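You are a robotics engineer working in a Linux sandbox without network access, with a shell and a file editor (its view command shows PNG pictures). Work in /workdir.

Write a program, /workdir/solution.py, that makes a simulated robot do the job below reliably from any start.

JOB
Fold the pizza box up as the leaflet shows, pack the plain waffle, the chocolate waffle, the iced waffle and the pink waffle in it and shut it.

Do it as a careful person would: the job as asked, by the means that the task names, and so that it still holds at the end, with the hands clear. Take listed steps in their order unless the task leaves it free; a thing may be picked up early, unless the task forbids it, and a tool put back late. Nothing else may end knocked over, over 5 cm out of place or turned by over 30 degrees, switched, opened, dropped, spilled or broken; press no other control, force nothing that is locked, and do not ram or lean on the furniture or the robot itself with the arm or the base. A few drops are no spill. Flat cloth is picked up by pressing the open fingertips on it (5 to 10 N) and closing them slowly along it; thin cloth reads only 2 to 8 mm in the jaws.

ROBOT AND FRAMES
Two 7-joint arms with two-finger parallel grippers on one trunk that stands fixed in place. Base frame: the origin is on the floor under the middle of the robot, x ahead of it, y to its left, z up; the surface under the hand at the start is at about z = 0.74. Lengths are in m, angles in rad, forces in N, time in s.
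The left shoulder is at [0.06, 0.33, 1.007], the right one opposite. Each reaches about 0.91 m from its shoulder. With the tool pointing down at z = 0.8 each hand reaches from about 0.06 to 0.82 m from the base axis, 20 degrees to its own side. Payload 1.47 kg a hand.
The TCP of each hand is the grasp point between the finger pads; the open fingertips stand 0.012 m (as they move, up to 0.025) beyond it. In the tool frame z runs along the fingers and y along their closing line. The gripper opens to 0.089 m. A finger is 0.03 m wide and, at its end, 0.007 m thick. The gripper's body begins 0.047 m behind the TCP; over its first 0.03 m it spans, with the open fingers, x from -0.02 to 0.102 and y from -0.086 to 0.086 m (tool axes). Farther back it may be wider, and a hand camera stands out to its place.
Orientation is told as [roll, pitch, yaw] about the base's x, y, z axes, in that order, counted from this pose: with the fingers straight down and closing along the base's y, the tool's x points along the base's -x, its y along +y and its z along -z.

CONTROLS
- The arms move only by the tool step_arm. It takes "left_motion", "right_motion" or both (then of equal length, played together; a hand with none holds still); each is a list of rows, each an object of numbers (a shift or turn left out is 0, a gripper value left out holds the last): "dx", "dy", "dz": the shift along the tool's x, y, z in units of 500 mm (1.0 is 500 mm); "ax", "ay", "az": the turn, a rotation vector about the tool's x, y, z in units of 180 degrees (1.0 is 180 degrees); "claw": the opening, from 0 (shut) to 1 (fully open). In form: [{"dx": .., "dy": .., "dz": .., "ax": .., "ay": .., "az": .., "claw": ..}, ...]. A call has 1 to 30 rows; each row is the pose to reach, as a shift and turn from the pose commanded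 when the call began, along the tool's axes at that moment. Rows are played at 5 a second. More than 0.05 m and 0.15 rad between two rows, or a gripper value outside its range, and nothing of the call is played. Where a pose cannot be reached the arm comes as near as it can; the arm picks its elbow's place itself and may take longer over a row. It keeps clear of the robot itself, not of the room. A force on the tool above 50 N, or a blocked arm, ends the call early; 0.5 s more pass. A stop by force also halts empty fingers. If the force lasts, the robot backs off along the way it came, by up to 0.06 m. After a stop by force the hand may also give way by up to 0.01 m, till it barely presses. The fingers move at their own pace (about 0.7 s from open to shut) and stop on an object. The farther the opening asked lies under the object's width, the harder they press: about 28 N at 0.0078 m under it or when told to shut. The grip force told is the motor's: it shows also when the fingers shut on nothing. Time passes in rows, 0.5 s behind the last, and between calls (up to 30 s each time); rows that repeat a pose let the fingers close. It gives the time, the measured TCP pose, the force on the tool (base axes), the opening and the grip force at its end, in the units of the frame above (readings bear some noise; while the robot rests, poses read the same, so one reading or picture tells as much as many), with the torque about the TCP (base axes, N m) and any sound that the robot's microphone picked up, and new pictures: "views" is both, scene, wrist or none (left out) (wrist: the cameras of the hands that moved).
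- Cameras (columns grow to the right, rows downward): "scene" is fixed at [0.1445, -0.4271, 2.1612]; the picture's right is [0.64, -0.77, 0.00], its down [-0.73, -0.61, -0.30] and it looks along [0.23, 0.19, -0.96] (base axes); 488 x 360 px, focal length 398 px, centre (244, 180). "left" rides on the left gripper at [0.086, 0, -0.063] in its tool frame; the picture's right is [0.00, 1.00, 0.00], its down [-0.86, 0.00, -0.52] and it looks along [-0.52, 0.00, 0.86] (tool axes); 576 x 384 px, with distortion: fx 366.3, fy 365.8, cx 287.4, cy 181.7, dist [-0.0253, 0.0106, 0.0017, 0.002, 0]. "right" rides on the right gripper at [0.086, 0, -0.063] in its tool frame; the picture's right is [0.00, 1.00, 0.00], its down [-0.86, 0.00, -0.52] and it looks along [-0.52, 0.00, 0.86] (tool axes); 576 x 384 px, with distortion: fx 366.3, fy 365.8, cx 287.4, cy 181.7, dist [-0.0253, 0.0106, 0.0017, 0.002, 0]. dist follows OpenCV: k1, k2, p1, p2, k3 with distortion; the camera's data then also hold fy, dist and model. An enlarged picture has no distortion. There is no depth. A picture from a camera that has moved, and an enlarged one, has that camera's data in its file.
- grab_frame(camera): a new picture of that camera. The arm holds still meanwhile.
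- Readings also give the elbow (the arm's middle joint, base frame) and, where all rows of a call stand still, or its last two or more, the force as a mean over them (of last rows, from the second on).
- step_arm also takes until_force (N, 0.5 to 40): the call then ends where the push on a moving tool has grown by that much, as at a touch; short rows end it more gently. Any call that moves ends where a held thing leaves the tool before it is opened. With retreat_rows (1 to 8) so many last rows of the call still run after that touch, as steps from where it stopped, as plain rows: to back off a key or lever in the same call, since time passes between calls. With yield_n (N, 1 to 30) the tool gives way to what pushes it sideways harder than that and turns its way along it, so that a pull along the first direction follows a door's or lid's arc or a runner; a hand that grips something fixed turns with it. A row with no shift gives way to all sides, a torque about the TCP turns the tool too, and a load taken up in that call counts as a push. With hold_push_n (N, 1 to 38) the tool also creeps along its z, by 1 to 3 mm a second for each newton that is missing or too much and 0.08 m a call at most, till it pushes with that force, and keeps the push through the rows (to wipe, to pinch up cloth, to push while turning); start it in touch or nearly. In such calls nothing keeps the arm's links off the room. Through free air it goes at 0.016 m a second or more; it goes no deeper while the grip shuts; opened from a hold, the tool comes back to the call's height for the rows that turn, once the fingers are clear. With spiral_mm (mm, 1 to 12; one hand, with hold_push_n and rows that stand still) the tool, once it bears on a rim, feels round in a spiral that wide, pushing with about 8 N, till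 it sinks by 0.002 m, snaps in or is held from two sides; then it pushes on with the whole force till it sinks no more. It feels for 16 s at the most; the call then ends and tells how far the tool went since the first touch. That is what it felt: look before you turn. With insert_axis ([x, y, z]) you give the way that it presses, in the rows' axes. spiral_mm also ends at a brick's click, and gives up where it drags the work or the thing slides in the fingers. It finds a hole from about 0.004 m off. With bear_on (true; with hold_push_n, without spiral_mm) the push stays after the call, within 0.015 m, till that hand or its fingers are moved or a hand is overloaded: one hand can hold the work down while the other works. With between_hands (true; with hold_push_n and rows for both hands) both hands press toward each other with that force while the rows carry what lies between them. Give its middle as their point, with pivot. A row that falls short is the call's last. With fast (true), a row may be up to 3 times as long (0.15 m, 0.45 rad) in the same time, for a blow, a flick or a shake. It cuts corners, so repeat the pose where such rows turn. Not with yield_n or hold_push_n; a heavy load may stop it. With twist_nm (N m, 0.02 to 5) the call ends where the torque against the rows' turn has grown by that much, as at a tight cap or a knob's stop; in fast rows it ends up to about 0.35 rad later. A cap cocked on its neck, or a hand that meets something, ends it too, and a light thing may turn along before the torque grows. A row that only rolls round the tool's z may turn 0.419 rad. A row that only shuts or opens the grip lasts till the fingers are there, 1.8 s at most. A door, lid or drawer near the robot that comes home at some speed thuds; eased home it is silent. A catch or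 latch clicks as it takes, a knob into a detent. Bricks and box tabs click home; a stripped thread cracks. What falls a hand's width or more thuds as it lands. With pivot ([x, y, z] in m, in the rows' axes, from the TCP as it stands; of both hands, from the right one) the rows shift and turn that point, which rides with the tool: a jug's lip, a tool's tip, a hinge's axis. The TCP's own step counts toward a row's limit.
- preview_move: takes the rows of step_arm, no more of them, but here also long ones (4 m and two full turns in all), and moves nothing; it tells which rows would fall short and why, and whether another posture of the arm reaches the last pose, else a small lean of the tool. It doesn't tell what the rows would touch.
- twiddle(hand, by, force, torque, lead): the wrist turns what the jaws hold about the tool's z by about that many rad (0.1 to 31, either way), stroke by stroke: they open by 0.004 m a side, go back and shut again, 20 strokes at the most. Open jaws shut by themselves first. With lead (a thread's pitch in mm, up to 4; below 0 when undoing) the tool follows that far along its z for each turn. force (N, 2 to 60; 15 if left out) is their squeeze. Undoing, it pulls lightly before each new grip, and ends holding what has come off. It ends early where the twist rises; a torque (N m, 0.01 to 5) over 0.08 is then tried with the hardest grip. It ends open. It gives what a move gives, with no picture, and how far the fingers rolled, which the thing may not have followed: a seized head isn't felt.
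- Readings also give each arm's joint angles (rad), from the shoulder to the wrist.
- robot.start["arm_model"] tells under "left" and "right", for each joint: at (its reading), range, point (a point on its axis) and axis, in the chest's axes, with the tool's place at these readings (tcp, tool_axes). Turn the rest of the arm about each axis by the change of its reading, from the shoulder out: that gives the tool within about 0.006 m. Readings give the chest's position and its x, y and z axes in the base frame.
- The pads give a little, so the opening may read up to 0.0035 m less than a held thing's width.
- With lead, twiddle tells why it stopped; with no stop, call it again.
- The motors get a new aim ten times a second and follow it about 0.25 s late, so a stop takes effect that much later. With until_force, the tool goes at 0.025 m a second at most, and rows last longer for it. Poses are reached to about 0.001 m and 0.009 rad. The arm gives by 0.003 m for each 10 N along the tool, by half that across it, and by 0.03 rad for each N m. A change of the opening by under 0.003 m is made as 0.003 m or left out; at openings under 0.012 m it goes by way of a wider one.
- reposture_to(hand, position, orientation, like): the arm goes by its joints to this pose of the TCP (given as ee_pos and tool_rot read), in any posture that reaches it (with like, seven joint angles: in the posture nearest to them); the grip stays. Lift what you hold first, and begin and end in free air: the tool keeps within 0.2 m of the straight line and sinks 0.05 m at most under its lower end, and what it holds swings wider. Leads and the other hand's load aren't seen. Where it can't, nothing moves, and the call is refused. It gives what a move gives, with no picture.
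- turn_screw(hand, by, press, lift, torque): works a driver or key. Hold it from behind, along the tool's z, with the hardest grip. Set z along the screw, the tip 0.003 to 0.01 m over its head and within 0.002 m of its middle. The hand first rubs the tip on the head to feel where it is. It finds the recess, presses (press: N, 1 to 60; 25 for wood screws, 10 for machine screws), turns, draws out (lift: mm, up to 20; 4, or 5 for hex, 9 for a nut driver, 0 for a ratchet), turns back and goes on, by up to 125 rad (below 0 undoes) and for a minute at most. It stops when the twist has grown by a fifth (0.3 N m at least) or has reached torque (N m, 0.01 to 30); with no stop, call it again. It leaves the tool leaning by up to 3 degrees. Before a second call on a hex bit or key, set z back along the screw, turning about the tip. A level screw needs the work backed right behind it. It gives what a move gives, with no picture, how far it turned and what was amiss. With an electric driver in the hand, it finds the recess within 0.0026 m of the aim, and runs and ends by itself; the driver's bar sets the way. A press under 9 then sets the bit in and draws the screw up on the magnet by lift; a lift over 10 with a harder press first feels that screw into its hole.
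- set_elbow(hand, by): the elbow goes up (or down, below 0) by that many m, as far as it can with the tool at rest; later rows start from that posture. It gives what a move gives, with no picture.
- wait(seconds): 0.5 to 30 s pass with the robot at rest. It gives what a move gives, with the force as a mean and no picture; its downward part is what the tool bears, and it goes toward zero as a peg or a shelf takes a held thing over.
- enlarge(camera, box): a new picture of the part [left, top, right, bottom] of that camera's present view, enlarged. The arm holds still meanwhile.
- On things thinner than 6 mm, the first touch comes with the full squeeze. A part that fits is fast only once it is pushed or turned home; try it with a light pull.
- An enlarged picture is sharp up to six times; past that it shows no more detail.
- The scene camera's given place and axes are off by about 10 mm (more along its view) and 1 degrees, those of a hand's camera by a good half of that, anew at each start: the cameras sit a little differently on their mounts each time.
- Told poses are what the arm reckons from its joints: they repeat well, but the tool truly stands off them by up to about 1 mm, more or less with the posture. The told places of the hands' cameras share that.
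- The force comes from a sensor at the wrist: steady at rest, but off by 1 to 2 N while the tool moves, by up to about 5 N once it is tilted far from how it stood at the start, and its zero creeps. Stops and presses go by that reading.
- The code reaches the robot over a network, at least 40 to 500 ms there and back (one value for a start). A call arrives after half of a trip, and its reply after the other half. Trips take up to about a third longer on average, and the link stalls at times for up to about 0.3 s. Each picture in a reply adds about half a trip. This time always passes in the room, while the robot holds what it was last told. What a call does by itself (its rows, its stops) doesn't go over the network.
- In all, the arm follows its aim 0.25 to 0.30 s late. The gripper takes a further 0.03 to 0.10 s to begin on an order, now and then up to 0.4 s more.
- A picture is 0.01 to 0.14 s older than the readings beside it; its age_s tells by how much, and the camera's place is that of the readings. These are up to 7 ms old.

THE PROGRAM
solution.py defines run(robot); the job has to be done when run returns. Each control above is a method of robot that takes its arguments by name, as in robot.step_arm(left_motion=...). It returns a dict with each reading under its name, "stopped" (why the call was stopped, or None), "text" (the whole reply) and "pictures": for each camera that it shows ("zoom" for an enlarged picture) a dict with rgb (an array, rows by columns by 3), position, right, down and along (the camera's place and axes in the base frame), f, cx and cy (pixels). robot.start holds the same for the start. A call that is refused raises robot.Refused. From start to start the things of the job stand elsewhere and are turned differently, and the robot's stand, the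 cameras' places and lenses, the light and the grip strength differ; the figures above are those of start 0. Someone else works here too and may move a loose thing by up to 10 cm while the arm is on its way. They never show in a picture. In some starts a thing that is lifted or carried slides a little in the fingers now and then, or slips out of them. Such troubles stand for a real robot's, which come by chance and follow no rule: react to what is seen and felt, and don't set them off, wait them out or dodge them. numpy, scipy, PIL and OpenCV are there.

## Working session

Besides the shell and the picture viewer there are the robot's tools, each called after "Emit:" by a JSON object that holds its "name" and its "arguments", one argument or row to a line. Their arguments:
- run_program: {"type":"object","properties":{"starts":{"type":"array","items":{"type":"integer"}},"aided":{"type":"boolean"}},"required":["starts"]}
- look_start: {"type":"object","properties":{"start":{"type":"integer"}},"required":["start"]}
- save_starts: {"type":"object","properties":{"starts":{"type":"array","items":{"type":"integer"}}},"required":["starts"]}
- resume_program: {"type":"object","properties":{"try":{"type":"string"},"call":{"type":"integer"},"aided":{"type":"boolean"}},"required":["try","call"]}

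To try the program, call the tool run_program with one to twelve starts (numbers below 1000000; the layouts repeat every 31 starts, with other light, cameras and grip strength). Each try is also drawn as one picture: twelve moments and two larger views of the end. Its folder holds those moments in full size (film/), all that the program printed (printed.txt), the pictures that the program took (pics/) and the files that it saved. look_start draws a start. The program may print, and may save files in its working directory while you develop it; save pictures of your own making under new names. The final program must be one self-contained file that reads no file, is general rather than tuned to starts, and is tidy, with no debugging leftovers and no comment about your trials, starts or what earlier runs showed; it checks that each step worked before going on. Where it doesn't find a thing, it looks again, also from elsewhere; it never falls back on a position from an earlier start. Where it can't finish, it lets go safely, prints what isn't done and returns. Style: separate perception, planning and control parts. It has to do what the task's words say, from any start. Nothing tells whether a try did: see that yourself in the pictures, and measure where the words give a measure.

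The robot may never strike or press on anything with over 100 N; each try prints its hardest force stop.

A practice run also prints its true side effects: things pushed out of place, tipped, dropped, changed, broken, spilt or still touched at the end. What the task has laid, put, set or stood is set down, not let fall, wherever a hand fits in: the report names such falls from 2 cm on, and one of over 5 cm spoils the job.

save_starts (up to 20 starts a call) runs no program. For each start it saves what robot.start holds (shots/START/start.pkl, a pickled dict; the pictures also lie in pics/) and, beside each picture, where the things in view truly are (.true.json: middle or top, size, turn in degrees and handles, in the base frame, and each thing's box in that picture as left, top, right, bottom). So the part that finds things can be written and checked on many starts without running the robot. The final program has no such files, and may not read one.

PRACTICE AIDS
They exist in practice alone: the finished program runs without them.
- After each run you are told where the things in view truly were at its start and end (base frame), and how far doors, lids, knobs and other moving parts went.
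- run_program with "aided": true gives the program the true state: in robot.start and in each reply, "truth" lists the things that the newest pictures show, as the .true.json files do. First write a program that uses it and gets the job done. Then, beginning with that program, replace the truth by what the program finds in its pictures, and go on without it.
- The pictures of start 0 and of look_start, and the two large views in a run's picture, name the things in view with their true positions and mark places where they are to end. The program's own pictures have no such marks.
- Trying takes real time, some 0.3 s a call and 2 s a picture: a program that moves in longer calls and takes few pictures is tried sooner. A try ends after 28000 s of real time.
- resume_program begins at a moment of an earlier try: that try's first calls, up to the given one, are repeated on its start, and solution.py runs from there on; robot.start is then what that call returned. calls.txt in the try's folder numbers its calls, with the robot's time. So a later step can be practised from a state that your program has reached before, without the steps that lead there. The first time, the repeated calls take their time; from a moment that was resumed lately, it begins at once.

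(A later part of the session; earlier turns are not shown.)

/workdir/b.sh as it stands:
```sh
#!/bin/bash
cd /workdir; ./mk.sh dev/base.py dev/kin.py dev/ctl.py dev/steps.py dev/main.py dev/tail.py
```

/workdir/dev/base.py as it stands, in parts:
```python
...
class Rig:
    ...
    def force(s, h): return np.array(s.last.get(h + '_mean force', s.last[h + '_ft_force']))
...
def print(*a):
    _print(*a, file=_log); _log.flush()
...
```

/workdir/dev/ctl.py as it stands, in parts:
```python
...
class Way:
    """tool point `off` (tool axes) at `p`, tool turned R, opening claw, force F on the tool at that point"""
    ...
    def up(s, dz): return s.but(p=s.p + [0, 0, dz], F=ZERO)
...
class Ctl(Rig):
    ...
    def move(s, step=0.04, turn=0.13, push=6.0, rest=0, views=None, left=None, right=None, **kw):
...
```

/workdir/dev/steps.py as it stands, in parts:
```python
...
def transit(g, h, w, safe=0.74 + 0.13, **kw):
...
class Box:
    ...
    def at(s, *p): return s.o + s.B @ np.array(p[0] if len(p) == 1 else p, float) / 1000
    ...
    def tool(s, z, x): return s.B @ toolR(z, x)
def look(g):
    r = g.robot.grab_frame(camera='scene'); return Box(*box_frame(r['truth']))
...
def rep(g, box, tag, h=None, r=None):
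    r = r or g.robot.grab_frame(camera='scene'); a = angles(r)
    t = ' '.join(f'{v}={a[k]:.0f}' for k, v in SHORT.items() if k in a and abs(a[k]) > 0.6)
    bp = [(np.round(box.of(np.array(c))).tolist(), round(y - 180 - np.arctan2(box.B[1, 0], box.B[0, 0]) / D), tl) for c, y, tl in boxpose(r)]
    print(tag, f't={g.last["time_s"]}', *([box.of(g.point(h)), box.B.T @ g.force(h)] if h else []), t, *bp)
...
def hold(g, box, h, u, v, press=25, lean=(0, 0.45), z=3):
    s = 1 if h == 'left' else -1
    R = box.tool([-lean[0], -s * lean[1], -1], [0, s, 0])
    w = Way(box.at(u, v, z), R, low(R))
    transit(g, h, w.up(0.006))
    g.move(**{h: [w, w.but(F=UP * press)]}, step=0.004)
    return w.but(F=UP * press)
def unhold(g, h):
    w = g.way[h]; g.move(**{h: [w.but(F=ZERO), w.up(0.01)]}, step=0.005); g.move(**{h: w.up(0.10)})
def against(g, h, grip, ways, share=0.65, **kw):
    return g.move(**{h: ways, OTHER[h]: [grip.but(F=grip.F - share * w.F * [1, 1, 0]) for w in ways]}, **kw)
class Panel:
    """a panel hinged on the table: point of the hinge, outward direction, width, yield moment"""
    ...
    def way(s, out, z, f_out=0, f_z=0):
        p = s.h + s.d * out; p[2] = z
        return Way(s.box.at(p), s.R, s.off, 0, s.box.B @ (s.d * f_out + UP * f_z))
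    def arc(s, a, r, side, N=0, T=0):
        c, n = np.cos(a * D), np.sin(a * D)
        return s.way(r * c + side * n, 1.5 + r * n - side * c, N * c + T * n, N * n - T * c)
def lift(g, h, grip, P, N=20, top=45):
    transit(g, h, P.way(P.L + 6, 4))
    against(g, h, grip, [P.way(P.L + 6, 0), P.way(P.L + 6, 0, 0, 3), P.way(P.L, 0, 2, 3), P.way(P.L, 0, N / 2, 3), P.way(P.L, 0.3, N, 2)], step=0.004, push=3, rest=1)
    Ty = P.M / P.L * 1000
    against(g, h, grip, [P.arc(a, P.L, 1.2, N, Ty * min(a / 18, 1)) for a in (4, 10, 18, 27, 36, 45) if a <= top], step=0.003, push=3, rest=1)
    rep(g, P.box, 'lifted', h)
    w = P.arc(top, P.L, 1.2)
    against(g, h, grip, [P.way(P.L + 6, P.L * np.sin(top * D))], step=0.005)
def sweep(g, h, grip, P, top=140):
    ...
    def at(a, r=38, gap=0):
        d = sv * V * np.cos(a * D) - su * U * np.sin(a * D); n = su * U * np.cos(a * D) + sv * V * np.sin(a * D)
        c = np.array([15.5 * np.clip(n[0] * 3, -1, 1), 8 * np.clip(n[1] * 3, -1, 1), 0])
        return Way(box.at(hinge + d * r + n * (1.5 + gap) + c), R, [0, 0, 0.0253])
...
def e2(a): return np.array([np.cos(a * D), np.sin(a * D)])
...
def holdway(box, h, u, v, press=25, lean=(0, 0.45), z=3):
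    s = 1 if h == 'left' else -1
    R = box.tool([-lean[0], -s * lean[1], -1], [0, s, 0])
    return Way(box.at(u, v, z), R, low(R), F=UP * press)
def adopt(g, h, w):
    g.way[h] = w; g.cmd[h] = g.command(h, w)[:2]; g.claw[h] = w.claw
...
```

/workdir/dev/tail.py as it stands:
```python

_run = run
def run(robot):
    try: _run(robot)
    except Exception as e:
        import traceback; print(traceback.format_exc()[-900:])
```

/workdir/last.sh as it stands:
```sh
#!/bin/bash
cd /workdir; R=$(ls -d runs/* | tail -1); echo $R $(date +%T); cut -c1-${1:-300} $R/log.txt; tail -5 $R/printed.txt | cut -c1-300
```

View /workdir/tmp/a.png

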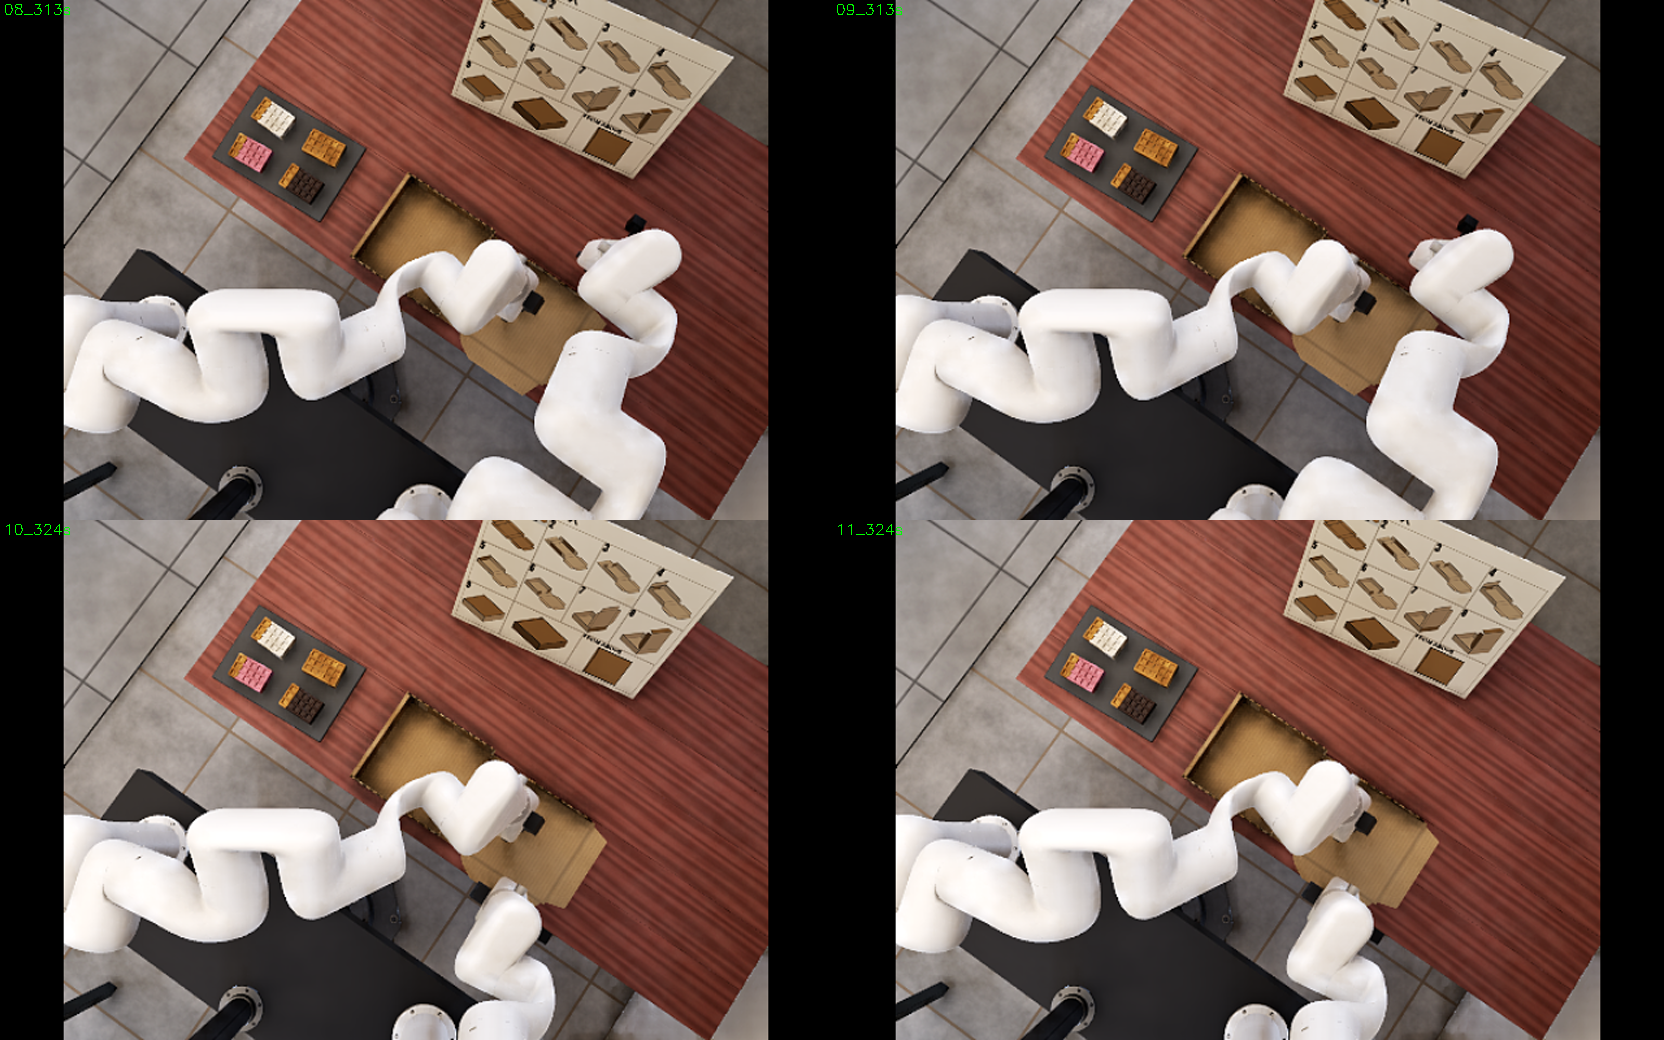

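```bash
cd /workdir && cat > dev/main.py <<'E'

def run(robot):
    g = Ctl(robot); box = Box([0.503, -0.0245, 0.74], np.eye(3))
    grip = holdway(box, 'left', 15, -225, 36); adopt(g, 'left', grip)
    grip = holdway(box, 'left', 15, -225, 27)
    g.move(right=g.way['right'].up(0.08), left=grip)
    s = -1; h = 'right'; N = 18
    P = Panel(box, (s * 97.2, -255), s * U, 38, 0.31, -V)
    transit(g, h, P.way(P.L + 6, 4))
    against(g, h, grip, [P.way(P.L + 6, -1), P.way(P.L, -1, 2, 0), P.way(P.L, -1, N, 1)], step=0.004, push=3, rest=1, share=0.5)
    against(g, h, grip, [P.arc(a, P.L, 2.2, N, 8 * min(a / 18, 1)) for a in (4, 10, 18, 27, 36, 45)], step=0.003, push=3, rest=1, share=0.5)
    rep(g, P.box, 'lifted', h)
    against(g, h, grip, [P.way(P.L + 6, 27)], step=0.005)
    sweep(g, 'right', grip, Panel(box, (s * 97.2, -305), s * U, 38, 0.31, -V), 155)
    lift(g, 'right', grip, Panel(box, (15, -357.4), -V, 39, 0.31, -V), N=19)
    sweep(g, 'right', grip, Panel(box, (15, -357.4), -V, 39, 0.31, -V), 160)
    g.move(right=g.way['right'].up(0.1)); unhold(g, 'left'); rep(g, box, 'end')
    g.move(left=g.way['left'], views='both')
E
./b.sh
```

```text
(no output)
```

Emit:
{"name": "resume_program", "arguments": {
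  "try": "042_start21",
  "call": 157,
  "aided": true
}}

```text
start 21: the program ran to its end; ended at 370 s after 26 calls; force stops 0; side effects: none; picture: runs/044_start21/film.png
truly, at the start (base frame, m): pizza box middle [0.503, -0.113, 0.741], turned 180.0 degrees; plain waffle middle [0.554, 0.261, 0.757], turned 6.0 degrees; pizza box inside top [0.503, -0.115, 0.743], turned 180.0 degrees; chocolate waffle middle [0.466, 0.256, 0.757], turned 1.0 degrees; iced waffle middle [0.547, 0.386, 0.757], turned -1.0 degrees; pink waffle middle [0.459, 0.381, 0.757], turned 5.0 degrees; pizza box right front ear middle [0.378, 0.02, 0.741], turned to -0.0 degrees (shut 90.0, open 0.0); waffle board middle [0.506, 0.321, 0.744], turned 3.0 degrees; pizza box right side middle [0.378, -0.113, 0.741], turned to 0.0 degrees (shut 90.0, open 0.0); pizza box front wall middle [0.503, 0.018, 0.741], turned to -0.0 degrees (shut 90.0, open 0.0); pizza box wall top middle [0.503, 0.045, 0.741], turned to 0.0 degrees (shut 90.0, open 0.0); pizza box inner wall middle [0.503, 0.072, 0.741], turned to 0.0 degrees (shut 90.0, open 0.0); pizza box right back ear middle [0.378, -0.243, 0.741], turned to 0.0 degrees (shut 90.0, open 0.0); pizza box back wall middle [0.503, -0.244, 0.741], turned to -0.0 degrees (shut 90.0, open 0.0); pizza box left front ear middle [0.629, 0.02, 0.741], turned to -0.0 degrees (shut 90.0, open 0.0); pizza box left side middle [0.629, -0.113, 0.741], turned to 0.0 degrees (shut 90.0, open 0.0)
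truly, at the end (base frame, m): pizza box middle [0.499, -0.022, 0.742], turned -178.0 degrees; plain waffle middle [0.554, 0.261, 0.757], turned 6.0 degrees; chocolate waffle middle [0.466, 0.256, 0.757], turned 1.0 degrees; iced waffle middle [0.547, 0.386, 0.757], turned -1.0 degrees; pink waffle middle [0.459, 0.381, 0.757], turned 5.0 degrees; pizza box lid middle [0.507, -0.278, 0.741], turned to 0.0 degrees (shut 90.0, open 0.0); pizza box left lid wing middle [0.602, -0.279, 0.76], turned to 96.4 degrees (shut 90.0, open 0.0); pizza box lid flap middle [0.51, -0.378, 0.761], turned to 95.0 degrees (shut 90.0, open 0.0); pizza box right lid wing middle [0.403, -0.284, 0.759], turned to 69.4 degrees (shut 90.0, open 0.0); pizza box back wall middle [0.503, -0.153, 0.742], turned to -0.0 degrees (shut 90.0, open 0.0); pizza box left side middle [0.601, -0.019, 0.766], turned to 89.9 degrees (shut 90.0, open 0.0); pizza box right side middle [0.398, -0.025, 0.766], turned to 89.9 degrees (shut 90.0, open 0.0); pizza box wall top middle [0.496, 0.082, 0.789], turned to 94.8 degrees (shut 90.0, open 0.0); pizza box inner wall middle [0.496, 0.078, 0.765], turned to 84.3 degrees (shut 90.0, open 0.0); pizza box leaflet middle [0.93, -0.082, 0.873], turned -81.0 degrees
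truly, parts that move: pizza box right front ear turns from 90 (shut) to 0 (open) degrees: -0 at the start, -0 to -0 on the way, -0 at the end; pizza box right side turns from 90 (shut) to 0 (open) degrees: 0 at the start, 0 to 89.9 on the way, 89.9 at the end; pizza box front wall turns from 90 (shut) to 0 (open) degrees: -0 at the start, -0 to -0 on the way, -0 at the end; pizza box wall top turns from 90 (shut) to 0 (open) degrees: 0 at the start, 0 to 94.8 on the way, 94.8 at the end; pizza box inner wall turns from 90 (shut) to 0 (open) degrees: 0 at the start, 0 to 84.3 on the way, 84.3 at the end; pizza box right back ear turns from 90 (shut) to 0 (open) degrees: 0 at the start, 0 to 0 on the way, 0 at the end; pizza box back wall turns from 90 (shut) to 0 (open) degrees: -0 at the start, -0.1 to -0 on the way, -0 at the end; pizza box left front ear turns from 90 (shut) to 0 (open) degrees: -0 at the start, -0 to -0 on the way, -0 at the end
```

```bash
cd /workdir && ./last.sh 220; tail -1 $(ls -d runs/* | tail -1)/calls.txt
```

```text
runs/044_start21 23:18:24
lifted t=325.2 [-123.6 -255.4   26.3] [-15.4  -1.2   5.9] LS=90 RS=90 WT=95 IW=84 LW=96 RW=46 ([-1.0, 1.0, 2.0], -360, 0)
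swept t=335.2 [ -63.6 -304.5    9.2] [1.3 1.2 6.7] LS=90 RS=90 WT=95 IW=84 LW=96 RW=163 ([-3.0, 2.0, 2.0], -358, 0)
left t=338.8 [-127.  -305.3   32.8] [ 0.4 -0.1  0. ] LS=90 RS=90 WT=95 IW=84 LW=96 RW=69 ([-3.0, 2.0, 2.0], -358, 0)
lifted t=349.2 [  14.3 -382.9   28.8] [ -2.5 -16.1  10.1] LS=90 RS=90 WT=95 IW=84 LW=96 RW=69 FL=46 ([-3.0, 2.0, 2.0], -358, 0)
swept t=358.5 [   9.  -319.5    6.8] [-3.8 -2.8 20. ] LS=90 RS=90 WT=95 IW=84 LW=96 RW=69 FL=172 ([-3.0, 2.0, 2.0], -358, 0)
left t=362.1 [  15.4 -388.5   33.7] [0.1 0.2 0.2] LS=90 RS=90 WT=95 IW=84 LW=96 RW=69 FL=95 ([-3.0, 2.0, 2.0], -358, 0)
end t=368.4 LS=90 RS=90 WT=95 IW=84 LW=96 RW=69 FL=95 ([-4.0, 3.0, 2.0], -358, 0)
183 369.7 s step_arm
```

```bash
cd /workdir && cat >> dev/steps.py <<'E'
def lidpt(b, l, r, side=1.5):
    return np.array([-106.6, 1.5]) + 48 * e2(180 - b) + r * e2(180 - b - l) + side * e2(270 - b - l)
def pusher(box, p, F=(0, 0), lean=0, u=0):
    """the +v edge of the closed tip at p=(v, z)"""
    return Way(box.at(u, *p), box.tool([0, -np.tan(lean * D), -1], -V), [-0.0155, 0, 0.0253], 0, box.B @ [0, F[0], F[1]])
def raise_lid(g, box):
    grip = hold(g, box, 'left', 0, 40, 20); h = 'right'
    transit(g, h, pusher(box, (-366, 3)))
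    ways = [pusher(box, (-359, 2), (-4, 0))]
    def go(ways, tag, step=0.01):
        against(g, h, grip, ways, step=step, rest=1); rep(g, box, tag, h)
    for a in (4, 10, 20, 30):
        p = lidpt(a * 0.6, a * 0.4, 204.3, 0) if a < 25 else lidpt(a - 10, 10, 204.3, 0)
        ways.append(pusher(box, p - [0, min(a, 10)], 4 * e2(180 - a) + 1.3 * e2(270 - a)))
    go(ways, 'up', 0.006)
    for part in ((40, 50, 60), (70, 80, 90, 100)):
        go([pusher(box, lidpt(a - 10, 10, 204.3) - [0, 12], (-1, 0)) for a in part], 'up')
    go([pusher(box, lidpt(90, l, 190), 1.5 * e2(180 - l)) for l in (15, 25, 35)], 'break')
    go([pusher(box, lidpt(b, l, 190)) for b, l in ((85, 25), (70, 20), (55, 17), (35, 15))], 'back', 0.02)
    unhold(g, 'left')
def shut(g, box):
    h = 'right'
    grip = hold(g, box, 'left', 0, 118, 12, lean=(0, 0.3), z=51)
    def go(ways, tag, step=0.01):
        g.move(right=ways, step=step, rest=1); rep(g, box, tag, h)
    go([pusher(box, lidpt(b, l, r)) for b, l, r in ((45, 15, 190), (60, 22, 185), (75, 28, 170), (90, 35, 150))], 'a')
    for l in (45, 55, 65, 75, 82, 88, 90):
        go([pusher(box, lidpt(90, l, 110), (0, 2))], f'shut {l}', 0.006)
    go([pusher(box, lidpt(90, 90, 110), (0, 10))], 'press')
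    g.move(right=g.way['right'].up(0.1)); rep(g, box, 'off')
    unhold(g, 'left'); rep(g, box, 'off')
E
cat > dev/main.py <<'E'

def run(robot):
    g = Ctl(robot); box = look(g)
    raise_lid(g, box); print('CALL', g.n)
    box = look(g)
    shut(g, box)
    g.move(left=g.way['left'], right=g.way['right'], views='both')
E
./b.sh
```

```text
(no output)
```

Emit:
{"name": "resume_program", "arguments": {
  "try": "044_start21",
  "call": 183,
  "aided": true
}}

```text
start 21: the program ran to its end; ended at 440 s after 44 calls; force stops 0; side effects: none; picture: runs/045_start21/film.png
truly, at the start (base frame, m): pizza box middle [0.503, -0.113, 0.741], turned 180.0 degrees; plain waffle middle [0.554, 0.261, 0.757], turned 6.0 degrees; pizza box inside top [0.503, -0.115, 0.743], turned 180.0 degrees; chocolate waffle middle [0.466, 0.256, 0.757], turned 1.0 degrees; iced waffle middle [0.547, 0.386, 0.757], turned -1.0 degrees; pink waffle middle [0.459, 0.381, 0.757], turned 5.0 degrees; pizza box right front ear middle [0.378, 0.02, 0.741], turned to -0.0 degrees (shut 90.0, open 0.0); waffle board middle [0.506, 0.321, 0.744], turned 3.0 degrees; pizza box right side middle [0.378, -0.113, 0.741], turned to 0.0 degrees (shut 90.0, open 0.0); pizza box front wall middle [0.503, 0.018, 0.741], turned to -0.0 degrees (shut 90.0, open 0.0); pizza box wall top middle [0.503, 0.045, 0.741], turned to 0.0 degrees (shut 90.0, open 0.0); pizza box inner wall middle [0.503, 0.072, 0.741], turned to 0.0 degrees (shut 90.0, open 0.0); pizza box right back ear middle [0.378, -0.243, 0.741], turned to 0.0 degrees (shut 90.0, open 0.0); pizza box back wall middle [0.503, -0.244, 0.741], turned to -0.0 degrees (shut 90.0, open 0.0); pizza box left front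 ear middle [0.629, 0.02, 0.741], turned to -0.0 degrees (shut 90.0, open 0.0); pizza box left side middle [0.629, -0.113, 0.741], turned to 0.0 degrees (shut 90.0, open 0.0)
truly, at the end (base frame, m): pizza box middle [0.499, -0.022, 0.742], turned -178.0 degrees; plain waffle middle [0.554, 0.261, 0.757], turned 6.0 degrees; pizza box inside top [0.499, -0.024, 0.743], turned -178.0 degrees; iced waffle middle [0.547, 0.386, 0.757], turned -1.0 degrees; pizza box wall top middle [0.496, 0.082, 0.789], turned to 94.8 degrees (shut 90.0, open 0.0); pizza box front wall middle [0.496, 0.085, 0.766], turned to 89.4 degrees (shut 90.0, open 0.0); pizza box inner wall middle [0.496, 0.078, 0.765], turned to 84.4 degrees (shut 90.0, open 0.0); pizza box right front ear middle [0.424, 0.079, 0.766], turned to 89.6 degrees (shut 90.0, open 0.0); pizza box left front ear middle [0.568, 0.084, 0.766], turned to 89.6 degrees (shut 90.0, open 0.0); pizza box right side middle [0.397, -0.025, 0.766], turned to 89.9 degrees (shut 90.0, open 0.0); pizza box left side middle [0.6, -0.019, 0.766], turned to 89.9 degrees (shut 90.0, open 0.0); pizza box left back ear middle [0.577, -0.122, 0.766], turned to 91.1 degrees (shut 90.0, open 0.0); pizza box right back ear middle [0.428, -0.127, 0.766], turned to 90.5 degrees (shut 90.0, open 0.0); pizza box back wall middle [0.503, -0.153, 0.742], turned to -0.5 degrees (shut 90.0, open 0.0); waffle board middle [0.506, 0.321, 0.744], turned 3.0 degrees; pizza box lid middle [0.507, -0.278, 0.751], turned to 5.5 degrees (shut 90.0, open 0.0)
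truly, parts that move: pizza box right front ear turns from 90 (shut) to 0 (open) degrees: -0 at the start, -0 to 89.6 on the way, 89.6 at the end; pizza box right side turns from 90 (shut) to 0 (open) degrees: 0 at the start, 0 to 89.9 on the way, 89.9 at the end; pizza box front wall turns from 90 (shut) to 0 (open) degrees: -0 at the start, -0 to 89.4 on the way, 89.4 at the end; pizza box wall top turns from 90 (shut) to 0 (open) degrees: 0 at the start, 0 to 94.8 on the way, 94.8 at the end; pizza box inner wall turns from 90 (shut) to 0 (open) degrees: 0 at the start, 0 to 84.4 on the way, 84.4 at the end; pizza box right back ear turns from 90 (shut) to 0 (open) degrees: 0 at the start, 0 to 90.5 on the way, 90.5 at the end; pizza box back wall turns from 90 (shut) to 0 (open) degrees: -0 at the start, -0.5 to 9.2 on the way, -0.5 at the end; pizza box left front ear turns from 90 (shut) to 0 (open) degrees: -0 at the start, -0 to 89.6 on the way, 89.6 at the end
```

```bash
cd /workdir && ./last.sh 220; tail -1 $(ls -d runs/* | tail -1)/calls.txt
```

```text
runs/045_start21 23:23:49
up t=383.0 [  -0.4 -330.2  110.5] [-0.7 -7.   2.7] LS=90 RS=90 LB=91 WT=95 IW=84 BW=9 LID=20 LW=96 RW=70 FL=95 ([0.0, 0.0, 1.0], -360, 0)
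up t=387.4 [  -0.2 -240.   202.3] [ 0.2 -0.1 -0.1] LS=90 RS=90 LB=91 WT=95 IW=84 LID=5 LW=96 RW=70 FL=95 ([0.0, 0.0, 1.0], -360, 0)
up t=392.7 [  0.3 -71.6 238.4] [-0.1 -0.3  0. ] LS=90 RS=90 WT=95 IW=84 LID=5 LW=96 RW=70 FL=95 ([0.0, 0.0, 1.0], -360, 0)
break t=396.3 [ -0.4   2.5 205.1] [-0.  -0.2  0.3] LS=90 RS=90 WT=95 IW=84 LID=5 LW=96 RW=70 FL=95 ([0.0, 0.0, 1.0], -360, 0)
back t=400.9 [  -0.8 -269.3  173.4] [ 0.1 -0.2  0.2] LS=90 RS=90 LB=91 WT=95 IW=84 LID=5 LW=96 RW=70 FL=95 ([0.0, 0.0, 1.0], -360, 0)
CALL 10
a t=416.8 [ -0.3 -21.6 173.7] [ 0.2  0.2 -0.1] LS=90 RS=90 WT=95 IW=84 LID=6 LW=96 RW=70 FL=95 ([0.0, 0.0, 2.0], -360, 0)
shut 45 t=419.8 [ -0.4 -30.6 126.9] [0.3 0.2 0.2] LS=90 RS=90 WT=95 IW=84 LID=6 LW=96 RW=70 FL=95 ([0.0, 0.0, 2.0], -360, 0)
shut 55 t=422.0 [ -0.7 -18.4 112. ] [ 0.2 -0.   0.2] LS=90 RS=90 WT=95 IW=84 LID=6 LW=96 RW=70 FL=95 ([0.0, 0.0, 2.0], -360, 0)
shut 65 t=424.1 [-0.8 -8.3 96.2] [ 0.1 -0.1  0.2] LS=90 RS=90 WT=95 IW=84 LID=6 LW=96 RW=70 FL=95 ([0.0, 0.0, 2.0], -360, 0)
shut 75 t=426.3 [-1.1 -1.3 77.2] [ 0.1 -0.3  0. ] LS=90 RS=90 WT=95 IW=84 LID=6 LW=96 RW=70 FL=95 ([0.0, 0.0, 2.0], -360, 0)
shut 82 t=428.2 [-1.2  1.4 64.8] [ 0.1 -0.1  0.1] LS=90 RS=90 WT=95 IW=84 LID=6 LW=96 RW=70 FL=95 ([0.0, 0.0, 2.0], -360, 0)
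shut 88 t=430.0 [-0.9  2.2 53.2] [ 0.1 -0.   0.3] LS=90 RS=90 WT=95 IW=84 LID=6 LW=96 RW=70 FL=95 ([0.0, 0.0, 2.0], -360, 0)
shut 90 t=431.6 [-0.8  2.6 49.6] [ 0.1 -0.4  0.3] LS=90 RS=90 WT=95 IW=84 LID=6 LW=96 RW=70 FL=95 ([0.0, 0.0, 2.0], -360, 0)
press t=433.3 [-2.7  0.7 43.5] [ 0.1 -0.2  0.3] LS=90 RS=90 WT=95 IW=84 LID=6 LW=96 RW=70 FL=95 ([0.0, 0.0, 2.0], -360, 0)
off t=435.1 LS=90 RS=90 WT=95 IW=84 LID=6 LW=96 RW=70 FL=95 ([0.0, 0.0, 2.0], -360, 0)
off t=438.4 LS=90 RS=90 WT=95 IW=84 LID=6 LW=96 RW=70 FL=95 ([0.0, 0.0, 2.0], -360, 0)
227 439.7 s step_arm
```

```bash
cd /workdir && python - <<'E'
s=open('dev/steps.py').read()
i=s.index("def raise_lid"); j=s.index("def shut")
s=s[:i]+'''def raise_lid(g, box):
    grip = hold(g, box, 'left', 0, 50, 20); h = 'right'
    def W(b, l, lean, claw, back=0, F=0):
        R = box.tool([0, -np.tan(lean * D), -1], U)
        return Way(box.at(0, *lidpt(b, l, 202.8, 0)), R, [0, 0, 0.034 + back], claw, box.B @ np.r_[0, -F * e2(180 - b - l)])
    def go(ways, tag, step=0.015):
        against(g, h, grip, ways, step=step, rest=1); rep(g, box, tag, h)
    transit(g, h, W(0, 0, 5, 0.4, 0.04))
    go([W(0, 0, 5, 0.4), W(0, 0, 5, 0), W(0, 0, 5, 0)], 'grip')
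    go([W(b, l, 5 + (b + l) / 2, 0, F=2) for b, l in ((4, 3), (10, 7), (20, 8), (30, 7))], 'up')
    go([W(b, l, 5 + (b + l) / 2, 0, F=1) for b, l in ((45, 5), (60, 5), (75, 5), (91, 5))], 'up')
    go([W(b, l, 5 + (b + l) / 2, 0, F=0) for b, l in ((91, 15), (91, 25), (91, 35))], 'break')
    go([W(b, l, lean, 0) for b, l, lean in ((85, 22, 60), (70, 19, 60), (55, 17, 60), (42, 15, 60))], 'back')
    go([W(42, 15, 60, 0.5), W(42, 15, 60, 0.5), W(42, 15, 60, 0.5, 0.05)], 'open')
    g.move(right=g.way[h].up(0.05))
    unhold(g, 'left'); rep(g, box, 'free')
'''+s[j:]
s=s.replace("""    go([pusher(box, lidpt(b, l, r)) for b, l, r in ((45""","""    transit(g, h, pusher(box, lidpt(25, 15, 215), lean=-30), safe=0.74 + 0.3); g.move(right=pusher(box, lidpt(30, 15, 190), lean=-30))
    go([pusher(box, lidpt(b, l, r), lean=min(0, b + l - 100) * 0.75) for b, l, r in ((45""")
open('dev/steps.py','w').write(s)
E
./b.sh
```

```text
(no output)
```

Emit:
{"name": "resume_program", "arguments": {
  "try": "044_start21",
  "call": 183,
  "aided": true
}}

```text
start 21: the program ran to its end; ended at 395 s after 11 calls; force stops 0; side effects: picnic is still touched; picnic flap is still touched; picture: runs/046_start21/film.png
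truly, at the start (base frame, m): pizza box middle [0.503, -0.113, 0.741], turned 180.0 degrees; plain waffle middle [0.554, 0.261, 0.757], turned 6.0 degrees; pizza box inside top [0.503, -0.115, 0.743], turned 180.0 degrees; chocolate waffle middle [0.466, 0.256, 0.757], turned 1.0 degrees; iced waffle middle [0.547, 0.386, 0.757], turned -1.0 degrees; pink waffle middle [0.459, 0.381, 0.757], turned 5.0 degrees; pizza box right front ear middle [0.378, 0.02, 0.741], turned to -0.0 degrees (shut 90.0, open 0.0); waffle board middle [0.506, 0.321, 0.744], turned 3.0 degrees; pizza box right side middle [0.378, -0.113, 0.741], turned to 0.0 degrees (shut 90.0, open 0.0); pizza box front wall middle [0.503, 0.018, 0.741], turned to -0.0 degrees (shut 90.0, open 0.0); pizza box wall top middle [0.503, 0.045, 0.741], turned to 0.0 degrees (shut 90.0, open 0.0); pizza box inner wall middle [0.503, 0.072, 0.741], turned to 0.0 degrees (shut 90.0, open 0.0); pizza box right back ear middle [0.378, -0.243, 0.741], turned to 0.0 degrees (shut 90.0, open 0.0); pizza box back wall middle [0.503, -0.244, 0.741], turned to -0.0 degrees (shut 90.0, open 0.0); pizza box left front ear middle [0.629, 0.02, 0.741], turned to -0.0 degrees (shut 90.0, open 0.0); pizza box left side middle [0.629, -0.113, 0.741], turned to 0.0 degrees (shut 90.0, open 0.0)
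truly, at the end (base frame, m): pizza box middle [0.499, -0.021, 0.742], turned -178.0 degrees; pizza box inside top [0.499, -0.022, 0.743], turned -178.0 degrees; iced waffle middle [0.547, 0.386, 0.757], turned -1.0 degrees; pink waffle middle [0.459, 0.381, 0.757], turned 5.0 degrees; pizza box lid flap middle [0.5, -0.055, 0.996], turned to 41.4 degrees (shut 90.0, open 0.0); pizza box inner wall middle [0.496, 0.079, 0.765], turned to 84.3 degrees (shut 90.0, open 0.0); pizza box right side middle [0.398, -0.024, 0.766], turned to 89.9 degrees (shut 90.0, open 0.0); pizza box left side middle [0.601, -0.017, 0.766], turned to 89.9 degrees (shut 90.0, open 0.0); pizza box lid middle [0.502, -0.099, 0.888], turned to 15.0 degrees (shut 90.0, open 0.0); pizza box back wall middle [0.502, -0.127, 0.766], turned to 90.6 degrees (shut 90.0, open 0.0); pizza box left lid wing middle [0.596, -0.077, 0.886], turned to 96.3 degrees (shut 90.0, open 0.0); pizza box right lid wing middle [0.398, -0.084, 0.886], turned to 69.6 degrees (shut 90.0, open 0.0); pizza box right back ear middle [0.428, -0.126, 0.766], turned to 90.6 degrees (shut 90.0, open 0.0); pizza box left back ear middle [0.577, -0.121, 0.766], turned to 91.2 degrees (shut 90.0, open 0.0); waffle board middle [0.506, 0.321, 0.744], turned 3.0 degrees; pizza box leaflet middle [0.93, -0.082, 0.873], turned -81.0 degrees
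truly, parts that move: pizza box right front ear turns from 90 (shut) to 0 (open) degrees: -0 at the start, -0 to -0 on the way, -0 at the end; pizza box right side turns from 90 (shut) to 0 (open) degrees: 0 at the start, 0 to 89.9 on the way, 89.9 at the end; pizza box front wall turns from 90 (shut) to 0 (open) degrees: -0 at the start, -0 to -0 on the way, -0 at the end; pizza box wall top turns from 90 (shut) to 0 (open) degrees: 0 at the start, 0 to 94.8 on the way, 94.8 at the end; pizza box inner wall turns from 90 (shut) to 0 (open) degrees: 0 at the start, 0 to 84.3 on the way, 84.3 at the end; pizza box right back ear turns from 90 (shut) to 0 (open) degrees: 0 at the start, 0 to 90.6 on the way, 90.6 at the end; pizza box back wall turns from 90 (shut) to 0 (open) degrees: -0 at the start, -0 to 90.6 on the way, 90.6 at the end; pizza box left front ear turns from 90 (shut) to 0 (open) degrees: -0 at the start, -0 to -0 on the way, -0 at the end
```

```bash
cd /workdir && ./last.sh 220; tail -1 $(ls -d runs/* | tail -1)/calls.txt
```

```text
runs/046_start21 23:27:28
grip t=383.5 [  -0.9 -357.7    2.2] [-0.5  0.1  0.2] LS=90 RS=90 WT=95 IW=84 LW=96 RW=69 FL=95 ([0.0, 0.0, 1.0], -360, 0)
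up t=387.3 [  -1.1 -310.7  147.9] [ 0.1  3.5 -3.6] LS=90 RS=90 LB=91 WT=95 IW=84 BW=27 LID=11 LW=96 RW=70 FL=76 ([0.0, 0.0, 1.0], -360, 0)
up t=392.5 [ -0.5 -85.2 251.6] [ 1.5 -1.1 -3. ] LS=90 RS=90 BW=88 LID=9 LW=96 RW=70 FL=46 ([0.0, 0.0, 2.0], -360, 0)
  note: ['right hand out of reach, approached as far as the arm can: row 4 (row 4: the arm would meet the other arm; short by 0.013 m and 0.035 rad)', 'the left wrist leant on something, up to 11 N']
'CALL', g.n)
    ~~~~~~~~~^^^^^^^^
  File "solution.py", line 437, in raise_lid
    go([W(b, l, 5 + (b + l) / 2, 0, F=0) for b, l in ((91, 15), (91, 25), (91, 35))], 'break')
    ~~^^^^^^^^^^^^^^^^^^^^^^^^^^^^^^^^^^^^^^^^^^^^^^^^^^^^^^^^^^^^^^^^^^^^^^^^^^^^^^^^^^^^^^^^
  File "solution.py", line 432, in go
    against(g, h, grip, ways, step=step, rest=1); rep(g, box, tag, h)
    ~~~~~~~^^^^^^^^^^^^^^^^^^^^^^^^^^^^^^^^^^^^^
  File "solution.py", line 267, in against
    return g.move(**{h: ways, OTHER[h]: [grip.but(F=grip.F - share * w.F * [1, 1, 0]) for w in ways]}, **kw)
           ~~~~~~^^^^^^^^^^^^^^^^^^^^^^^^^^^^^^^^^^^^^^^^^^^^^^^^^^^^^^^^^^^^^^^^^^^^^^^^^^^^^^^^^^^^^^^^^^^
  File "solution.py", line 211, in move
    if (r['stopped'] and not kw) or 'out of reach' in r['text']: raise Stop()
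                                                                 ^^^^^^^^^^^^
<run_path>.Stop

194 394.9 s step_arm
```

```bash
cd /workdir && python - <<'E'
s=open('dev/steps.py').read()
s=s.replace("""    go([W(b, l, 5 + (b + l) / 2, 0, F=0) for b, l in ((91, 15), (91, 25), (91, 35))], 'break')
    go([W(b, l, lean, 0) for b, l, lean in ((85, 22, 60), (70, 19, 60), (55, 17, 60), (42, 15, 60))], 'back')
    go([W(42, 15, 60, 0.5), W(42, 15, 60, 0.5), W(42, 15, 60, 0.5, 0.05)], 'open')
""","""    go([W(b, l, lean, 0) for b, l, lean in ((70, 3, 50), (55, 1, 48), (40, 0, 45))], 'back')
    go([W(40, 0, 45, 0.5), W(40, 0, 45, 0.5), W(40, 0, 45, 0.5, 0.05)], 'open')
""")
s=s.replace("pusher(box, lidpt(25, 15, 215), lean=-30), safe=0.74 + 0.3); g.move(right=pusher(box, lidpt(30, 15, 190), lean=-30))","pusher(box, lidpt(25, 0, 225), lean=-40), safe=0.74 + 0.3); g.move(right=pusher(box, lidpt(32, 0, 190), lean=-40))")
s=s.replace("""lean=min(0, b + l - 100) * 0.75) for b, l, r in ((45, 15, 190), (60, 22, 185), (75, 28, 170), (90, 35, 150))""","""lean=min(0, b + l - 100) * 0.7) for b, l, r in ((45, 2, 190), (60, 5, 185), (75, 8, 175), (90, 12, 160), (90, 35, 130))""")
open('dev/steps.py','w').write(s)
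E
./b.sh
```

```text
(no output)
```

Emit:
{"name": "resume_program", "arguments": {
  "try": "044_start21",
  "call": 183,
  "aided": true
}}

```text
start 21: the program ran to its end; ended at 450 s after 48 calls; force stops 0; side effects: none; picture: runs/047_start21/film.png
truly, at the start (base frame, m): pizza box middle [0.503, -0.113, 0.741], turned 180.0 degrees; plain waffle middle [0.554, 0.261, 0.757], turned 6.0 degrees; pizza box inside top [0.503, -0.115, 0.743], turned 180.0 degrees; chocolate waffle middle [0.466, 0.256, 0.757], turned 1.0 degrees; iced waffle middle [0.547, 0.386, 0.757], turned -1.0 degrees; pink waffle middle [0.459, 0.381, 0.757], turned 5.0 degrees; pizza box right front ear middle [0.378, 0.02, 0.741], turned to -0.0 degrees (shut 90.0, open 0.0); waffle board middle [0.506, 0.321, 0.744], turned 3.0 degrees; pizza box right side middle [0.378, -0.113, 0.741], turned to 0.0 degrees (shut 90.0, open 0.0); pizza box front wall middle [0.503, 0.018, 0.741], turned to -0.0 degrees (shut 90.0, open 0.0); pizza box wall top middle [0.503, 0.045, 0.741], turned to 0.0 degrees (shut 90.0, open 0.0); pizza box inner wall middle [0.503, 0.072, 0.741], turned to 0.0 degrees (shut 90.0, open 0.0); pizza box right back ear middle [0.378, -0.243, 0.741], turned to 0.0 degrees (shut 90.0, open 0.0); pizza box back wall middle [0.503, -0.244, 0.741], turned to -0.0 degrees (shut 90.0, open 0.0); pizza box left front ear middle [0.629, 0.02, 0.741], turned to -0.0 degrees (shut 90.0, open 0.0); pizza box left side middle [0.629, -0.113, 0.741], turned to 0.0 degrees (shut 90.0, open 0.0)
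truly, at the end (base frame, m): pizza box middle [0.498, -0.102, 0.741], turned -179.0 degrees; plain waffle middle [0.554, 0.261, 0.757], turned 6.0 degrees; pizza box inside top [0.498, -0.104, 0.743], turned -179.0 degrees; iced waffle middle [0.547, 0.386, 0.757], turned -1.0 degrees; pizza box inner wall middle [0.496, 0.012, 0.795], turned to 61.1 degrees (shut 90.0, open 0.0); pizza box lid flap middle [0.499, -0.168, 0.946], turned to 94.1 degrees (shut 90.0, open 0.0); pizza box wall top middle [0.496, 0.034, 0.783], turned to 44.4 degrees (shut 90.0, open 0.0); pizza box front wall middle [0.496, 0.02, 0.761], turned to 52.1 degrees (shut 90.0, open 0.0); pizza box left front ear middle [0.572, 0.004, 0.769], turned to 87.6 degrees (shut 90.0, open 0.0); pizza box right front ear middle [0.421, 0.002, 0.769], turned to 86.9 degrees (shut 90.0, open 0.0); pizza box lid middle [0.5, -0.219, 0.858], turned to 83.4 degrees (shut 90.0, open 0.0); pizza box left side middle [0.602, -0.1, 0.766], turned to 83.3 degrees (shut 90.0, open 0.0); pizza box right side middle [0.393, -0.104, 0.765], turned to 82.4 degrees (shut 90.0, open 0.0); pizza box left lid wing middle [0.594, -0.198, 0.855], turned to 96.3 degrees (shut 90.0, open 0.0); pizza box right lid wing middle [0.384, -0.222, 0.863], turned to -10.0 degrees (shut 90.0, open 0.0); pizza box left back ear middle [0.578, -0.197, 0.768], turned to 103.6 degrees (shut 90.0, open 0.0)
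truly, parts that move: pizza box right front ear turns from 90 (shut) to 0 (open) degrees: -0 at the start, -0 to 86.9 on the way, 86.9 at the end; pizza box right side turns from 90 (shut) to 0 (open) degrees: 0 at the start, 0 to 91.6 on the way, 82.4 at the end; pizza box front wall turns from 90 (shut) to 0 (open) degrees: -0 at the start, -0 to 52.1 on the way, 52.1 at the end; pizza box wall top turns from 90 (shut) to 0 (open) degrees: 0 at the start, 0 to 94.8 on the way, 44.4 at the end; pizza box inner wall turns from 90 (shut) to 0 (open) degrees: 0 at the start, 0 to 90.5 on the way, 61.1 at the end; pizza box right back ear turns from 90 (shut) to 0 (open) degrees: 0 at the start, 0 to 0 on the way, 0 at the end; pizza box back wall turns from 90 (shut) to 0 (open) degrees: -0 at the start, -0 to 87.6 on the way, 25.6 at the end; pizza box left front ear turns from 90 (shut) to 0 (open) degrees: -0 at the start, -0 to 87.6 on the way, 87.6 at the end
```

```bash
cd /workdir && ./last.sh 220; tail -1 $(ls -d runs/* | tail -1)/calls.txt
```

```text
runs/047_start21 23:30:32
grip t=383.5 [  -0.5 -357.5    2.2] [-0.  -1.1  0.1] LS=90 RS=90 LB=91 WT=95 IW=84 LW=96 RW=69 FL=95 ([0.0, 0.0, 1.0], -360, 0)
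up t=387.3 [  -1.1 -309.9  148.2] [-0.2  3.5 -3.8] LS=90 RS=90 WT=95 IW=84 BW=27 LID=11 LW=96 RW=70 FL=75 ([0.0, 0.0, 1.0], -360, 0)
up t=392.5 [ -0.1 -85.2 251.7] [ 2.  -1.1 -3. ] LS=90 RS=90 BW=88 LID=9 LW=96 RW=70 FL=46 ([0.0, 0.0, 1.0], -360, 0)
back t=397.3 [  -0.1 -298.   163.9] [ 0.2 -0.7  0.4] LS=90 RS=90 WT=95 IW=84 BW=39 LID=1 LW=96 RW=70 FL=95 ([0.0, 0.0, 1.0], -360, 0)
open t=400.2 [  -1.  -298.3  163.3] [ 0.1 -0.2 -0.2] LS=90 RS=90 WT=95 IW=84 BW=25 LID=-1 LW=96 RW=70 FL=94 ([0.0, 0.0, 1.0], -360, 0)
free t=406.1 LS=90 RS=90 WT=95 IW=84 BW=25 LID=-1 LW=96 RW=70 FL=94 ([0.0, 0.0, 1.0], -360, 0)
CALL 11
a t=427.1 [  0.6 -30.  162.8] [1.1 2.2 4.8] LS=90 RS=90 WT=94 IW=85 BW=2 LID=126 LW=102 RW=57 FL=94 ([0.0, -23.0, 1.0], -361, 0)
shut 45 t=429.5 [  1.6 -24.2 137.4] [ 0.7  4.3 11. ] LS=90 RS=92 WT=94 IW=85 BW=16 LID=127 LW=102 RW=11 FL=94 ([1.0, -54.0, 1.0], -361, 0)
shut 55 t=431.6 [  1.6 -11.1 124.7] [ 0.1  5.5 13.9] LS=90 WT=94 IW=85 BW=23 LID=127 LW=102 RW=-34 FL=94 ([1.0, -55.0, 1.0], -360, 0)
shut 65 t=433.8 [  1.2  -2.4 104.9] [0.2 3.7 9.2] LS=89 WT=91 IW=88 BW=30 LID=127 LW=105 RW=-63 FL=94 ([1.0, -62.0, 1.0], -361, 0)
shut 75 t=436.0 [ 1.1  5.1 88.9] [-1.   4.3 11.8] LS=89 WT=88 BW=35 LID=128 LW=116 RW=-70 FL=94 ([1.0, -63.0, 1.0], -361, 0)
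shut 82 t=438.0 [ 1.3  7.7 82.8] [-5.9  0.5 25.2] LS=88 WT=81 BW=38 LID=128 LW=129 RW=-70 FL=94 ([1.0, -64.0, 1.0], -361, 0)
shut 88 t=439.7 [ 1.2 10.5 78. ] [-11.8  -1.5  35.9] LS=88 WT=76 BW=40 LID=127 LW=141 RW=-76 FL=94 ([1.0, -64.0, 1.0], -361, 0)
shut 90 t=441.3 [ 1.4 11.9 75.9] [-11.3  -0.1  37.4] LS=88 WT=72 BW=41 LID=127 LW=143 RW=-76 FL=94 ([1.0, -64.0, 1.0], -361, 0)
press t=443.1 [-0.9  5.5 52.4] [1.  2.8 8.4] LS=83 LB=172 BW=48 LID=128 LW=113 RW=-70 FL=110 ([-3.0, -78.0, 1.0], -361, 0)
off t=444.8 LS=83 RS=82 IW=61 BW=26 LID=84 LW=96 RW=-10 FL=94 ([-4.0, -80.0, 1.0], -361, 0)
off t=448.4 LS=83 RS=82 IW=61 BW=26 LID=83 LW=96 RW=-10 FL=94 ([-4.0, -80.0, 1.0], -361, 0)
231 449.7 s step_arm
```

```bash
cd /workdir && tail -48 runs/047_start21/calls.txt | head -24 | tr '\n' ';'; python - <<'E'
s=open('dev/steps.py').read()
j=s.index("def shut")
s=s[:j]+'''def shut(g, box):
    h = 'right'
    def W(p, F=(0, 0), lean=0):
        return Way(box.at(0, *p), box.tool([0, -np.tan(lean * D), -1], U), [0, -0.0063, 0.0253], 0, box.B @ [0, F[0], F[1]])
    def go(ways, tag, step=0.012):
        g.move(right=ways, step=step, rest=1); rep(g, box, tag, h)
    grip = hold(g, box, 'left', 0, 122, 12, lean=(0, 0.3), z=51)
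    transit(g, h, W((-385, 50), lean=-60), safe=0.74 + 0.22)
    go([W((-315, 50), lean=-60)] + [W(lidpt(b, 3, 180), lean=-60) for b in (22, 35)], 'under')
    go([W(lidpt(b, l, 180), lean=lean) for b, l, lean in ((50, 4, -50), (65, 6, -35), (80, 8, -20))], 'a')
    go([W(lidpt(b, l, r), 1.5 * e2(180 - l), lean=lean) for b, l, r, lean in ((91, 12, 175, -10), (91, 25, 160, -5))], 'a')
    for l, r in ((35, 145), (45, 130), (55, 120), (65, 110), (75, 110), (82, 110), (88, 110), (90, 110)):
        go([W(lidpt(91, l, r), 2 * e2(min(180 - l + 15, 180)), -5)], f'shut {l}', 0.008)
        if np.linalg.norm(g.force(h)) > 9: break
    else: go([W(lidpt(90, 90, 110), (-3, 8), -5)], 'press')
    g.move(left=g.way['left'], right=g.way['right'], views='both')
    g.move(right=g.way['right'].up(0.1)); rep(g, box, 'off')
    unhold(g, 'left'); rep(g, box, 'off')
'''
open('dev/steps.py','w').write(s)
E
cat > dev/main.py <<'E'

def run(robot):
    g = Ctl(robot); box = look(g)
    shut(g, box)
    g.move(left=g.way['left'], right=g.way['right'], views='both')
E
./b.sh
```

```text
184 370.3 s grab_frame;185 373.6 s step_arm;186 375.6 s step_arm;187 380.7 s step_arm;188 383.5 s step_arm;189 383.8 s grab_frame;190 387.3 s step_arm;191 387.6 s grab_frame;192 392.5 s step_arm;193 392.8 s grab_frame;194 397.3 s step_arm;195 397.6 s grab_frame;196 400.2 s step_arm;197 400.5 s grab_frame;198 402.6 s step_arm;199 404.6 s step_arm;200 406.1 s step_arm;201 406.4 s grab_frame;202 406.8 s grab_frame;203 408.7 s step_arm;204 410.2 s step_arm;205 416.6 s step_arm;206 417.8 s step_arm;207 424.6 s step_arm;
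```

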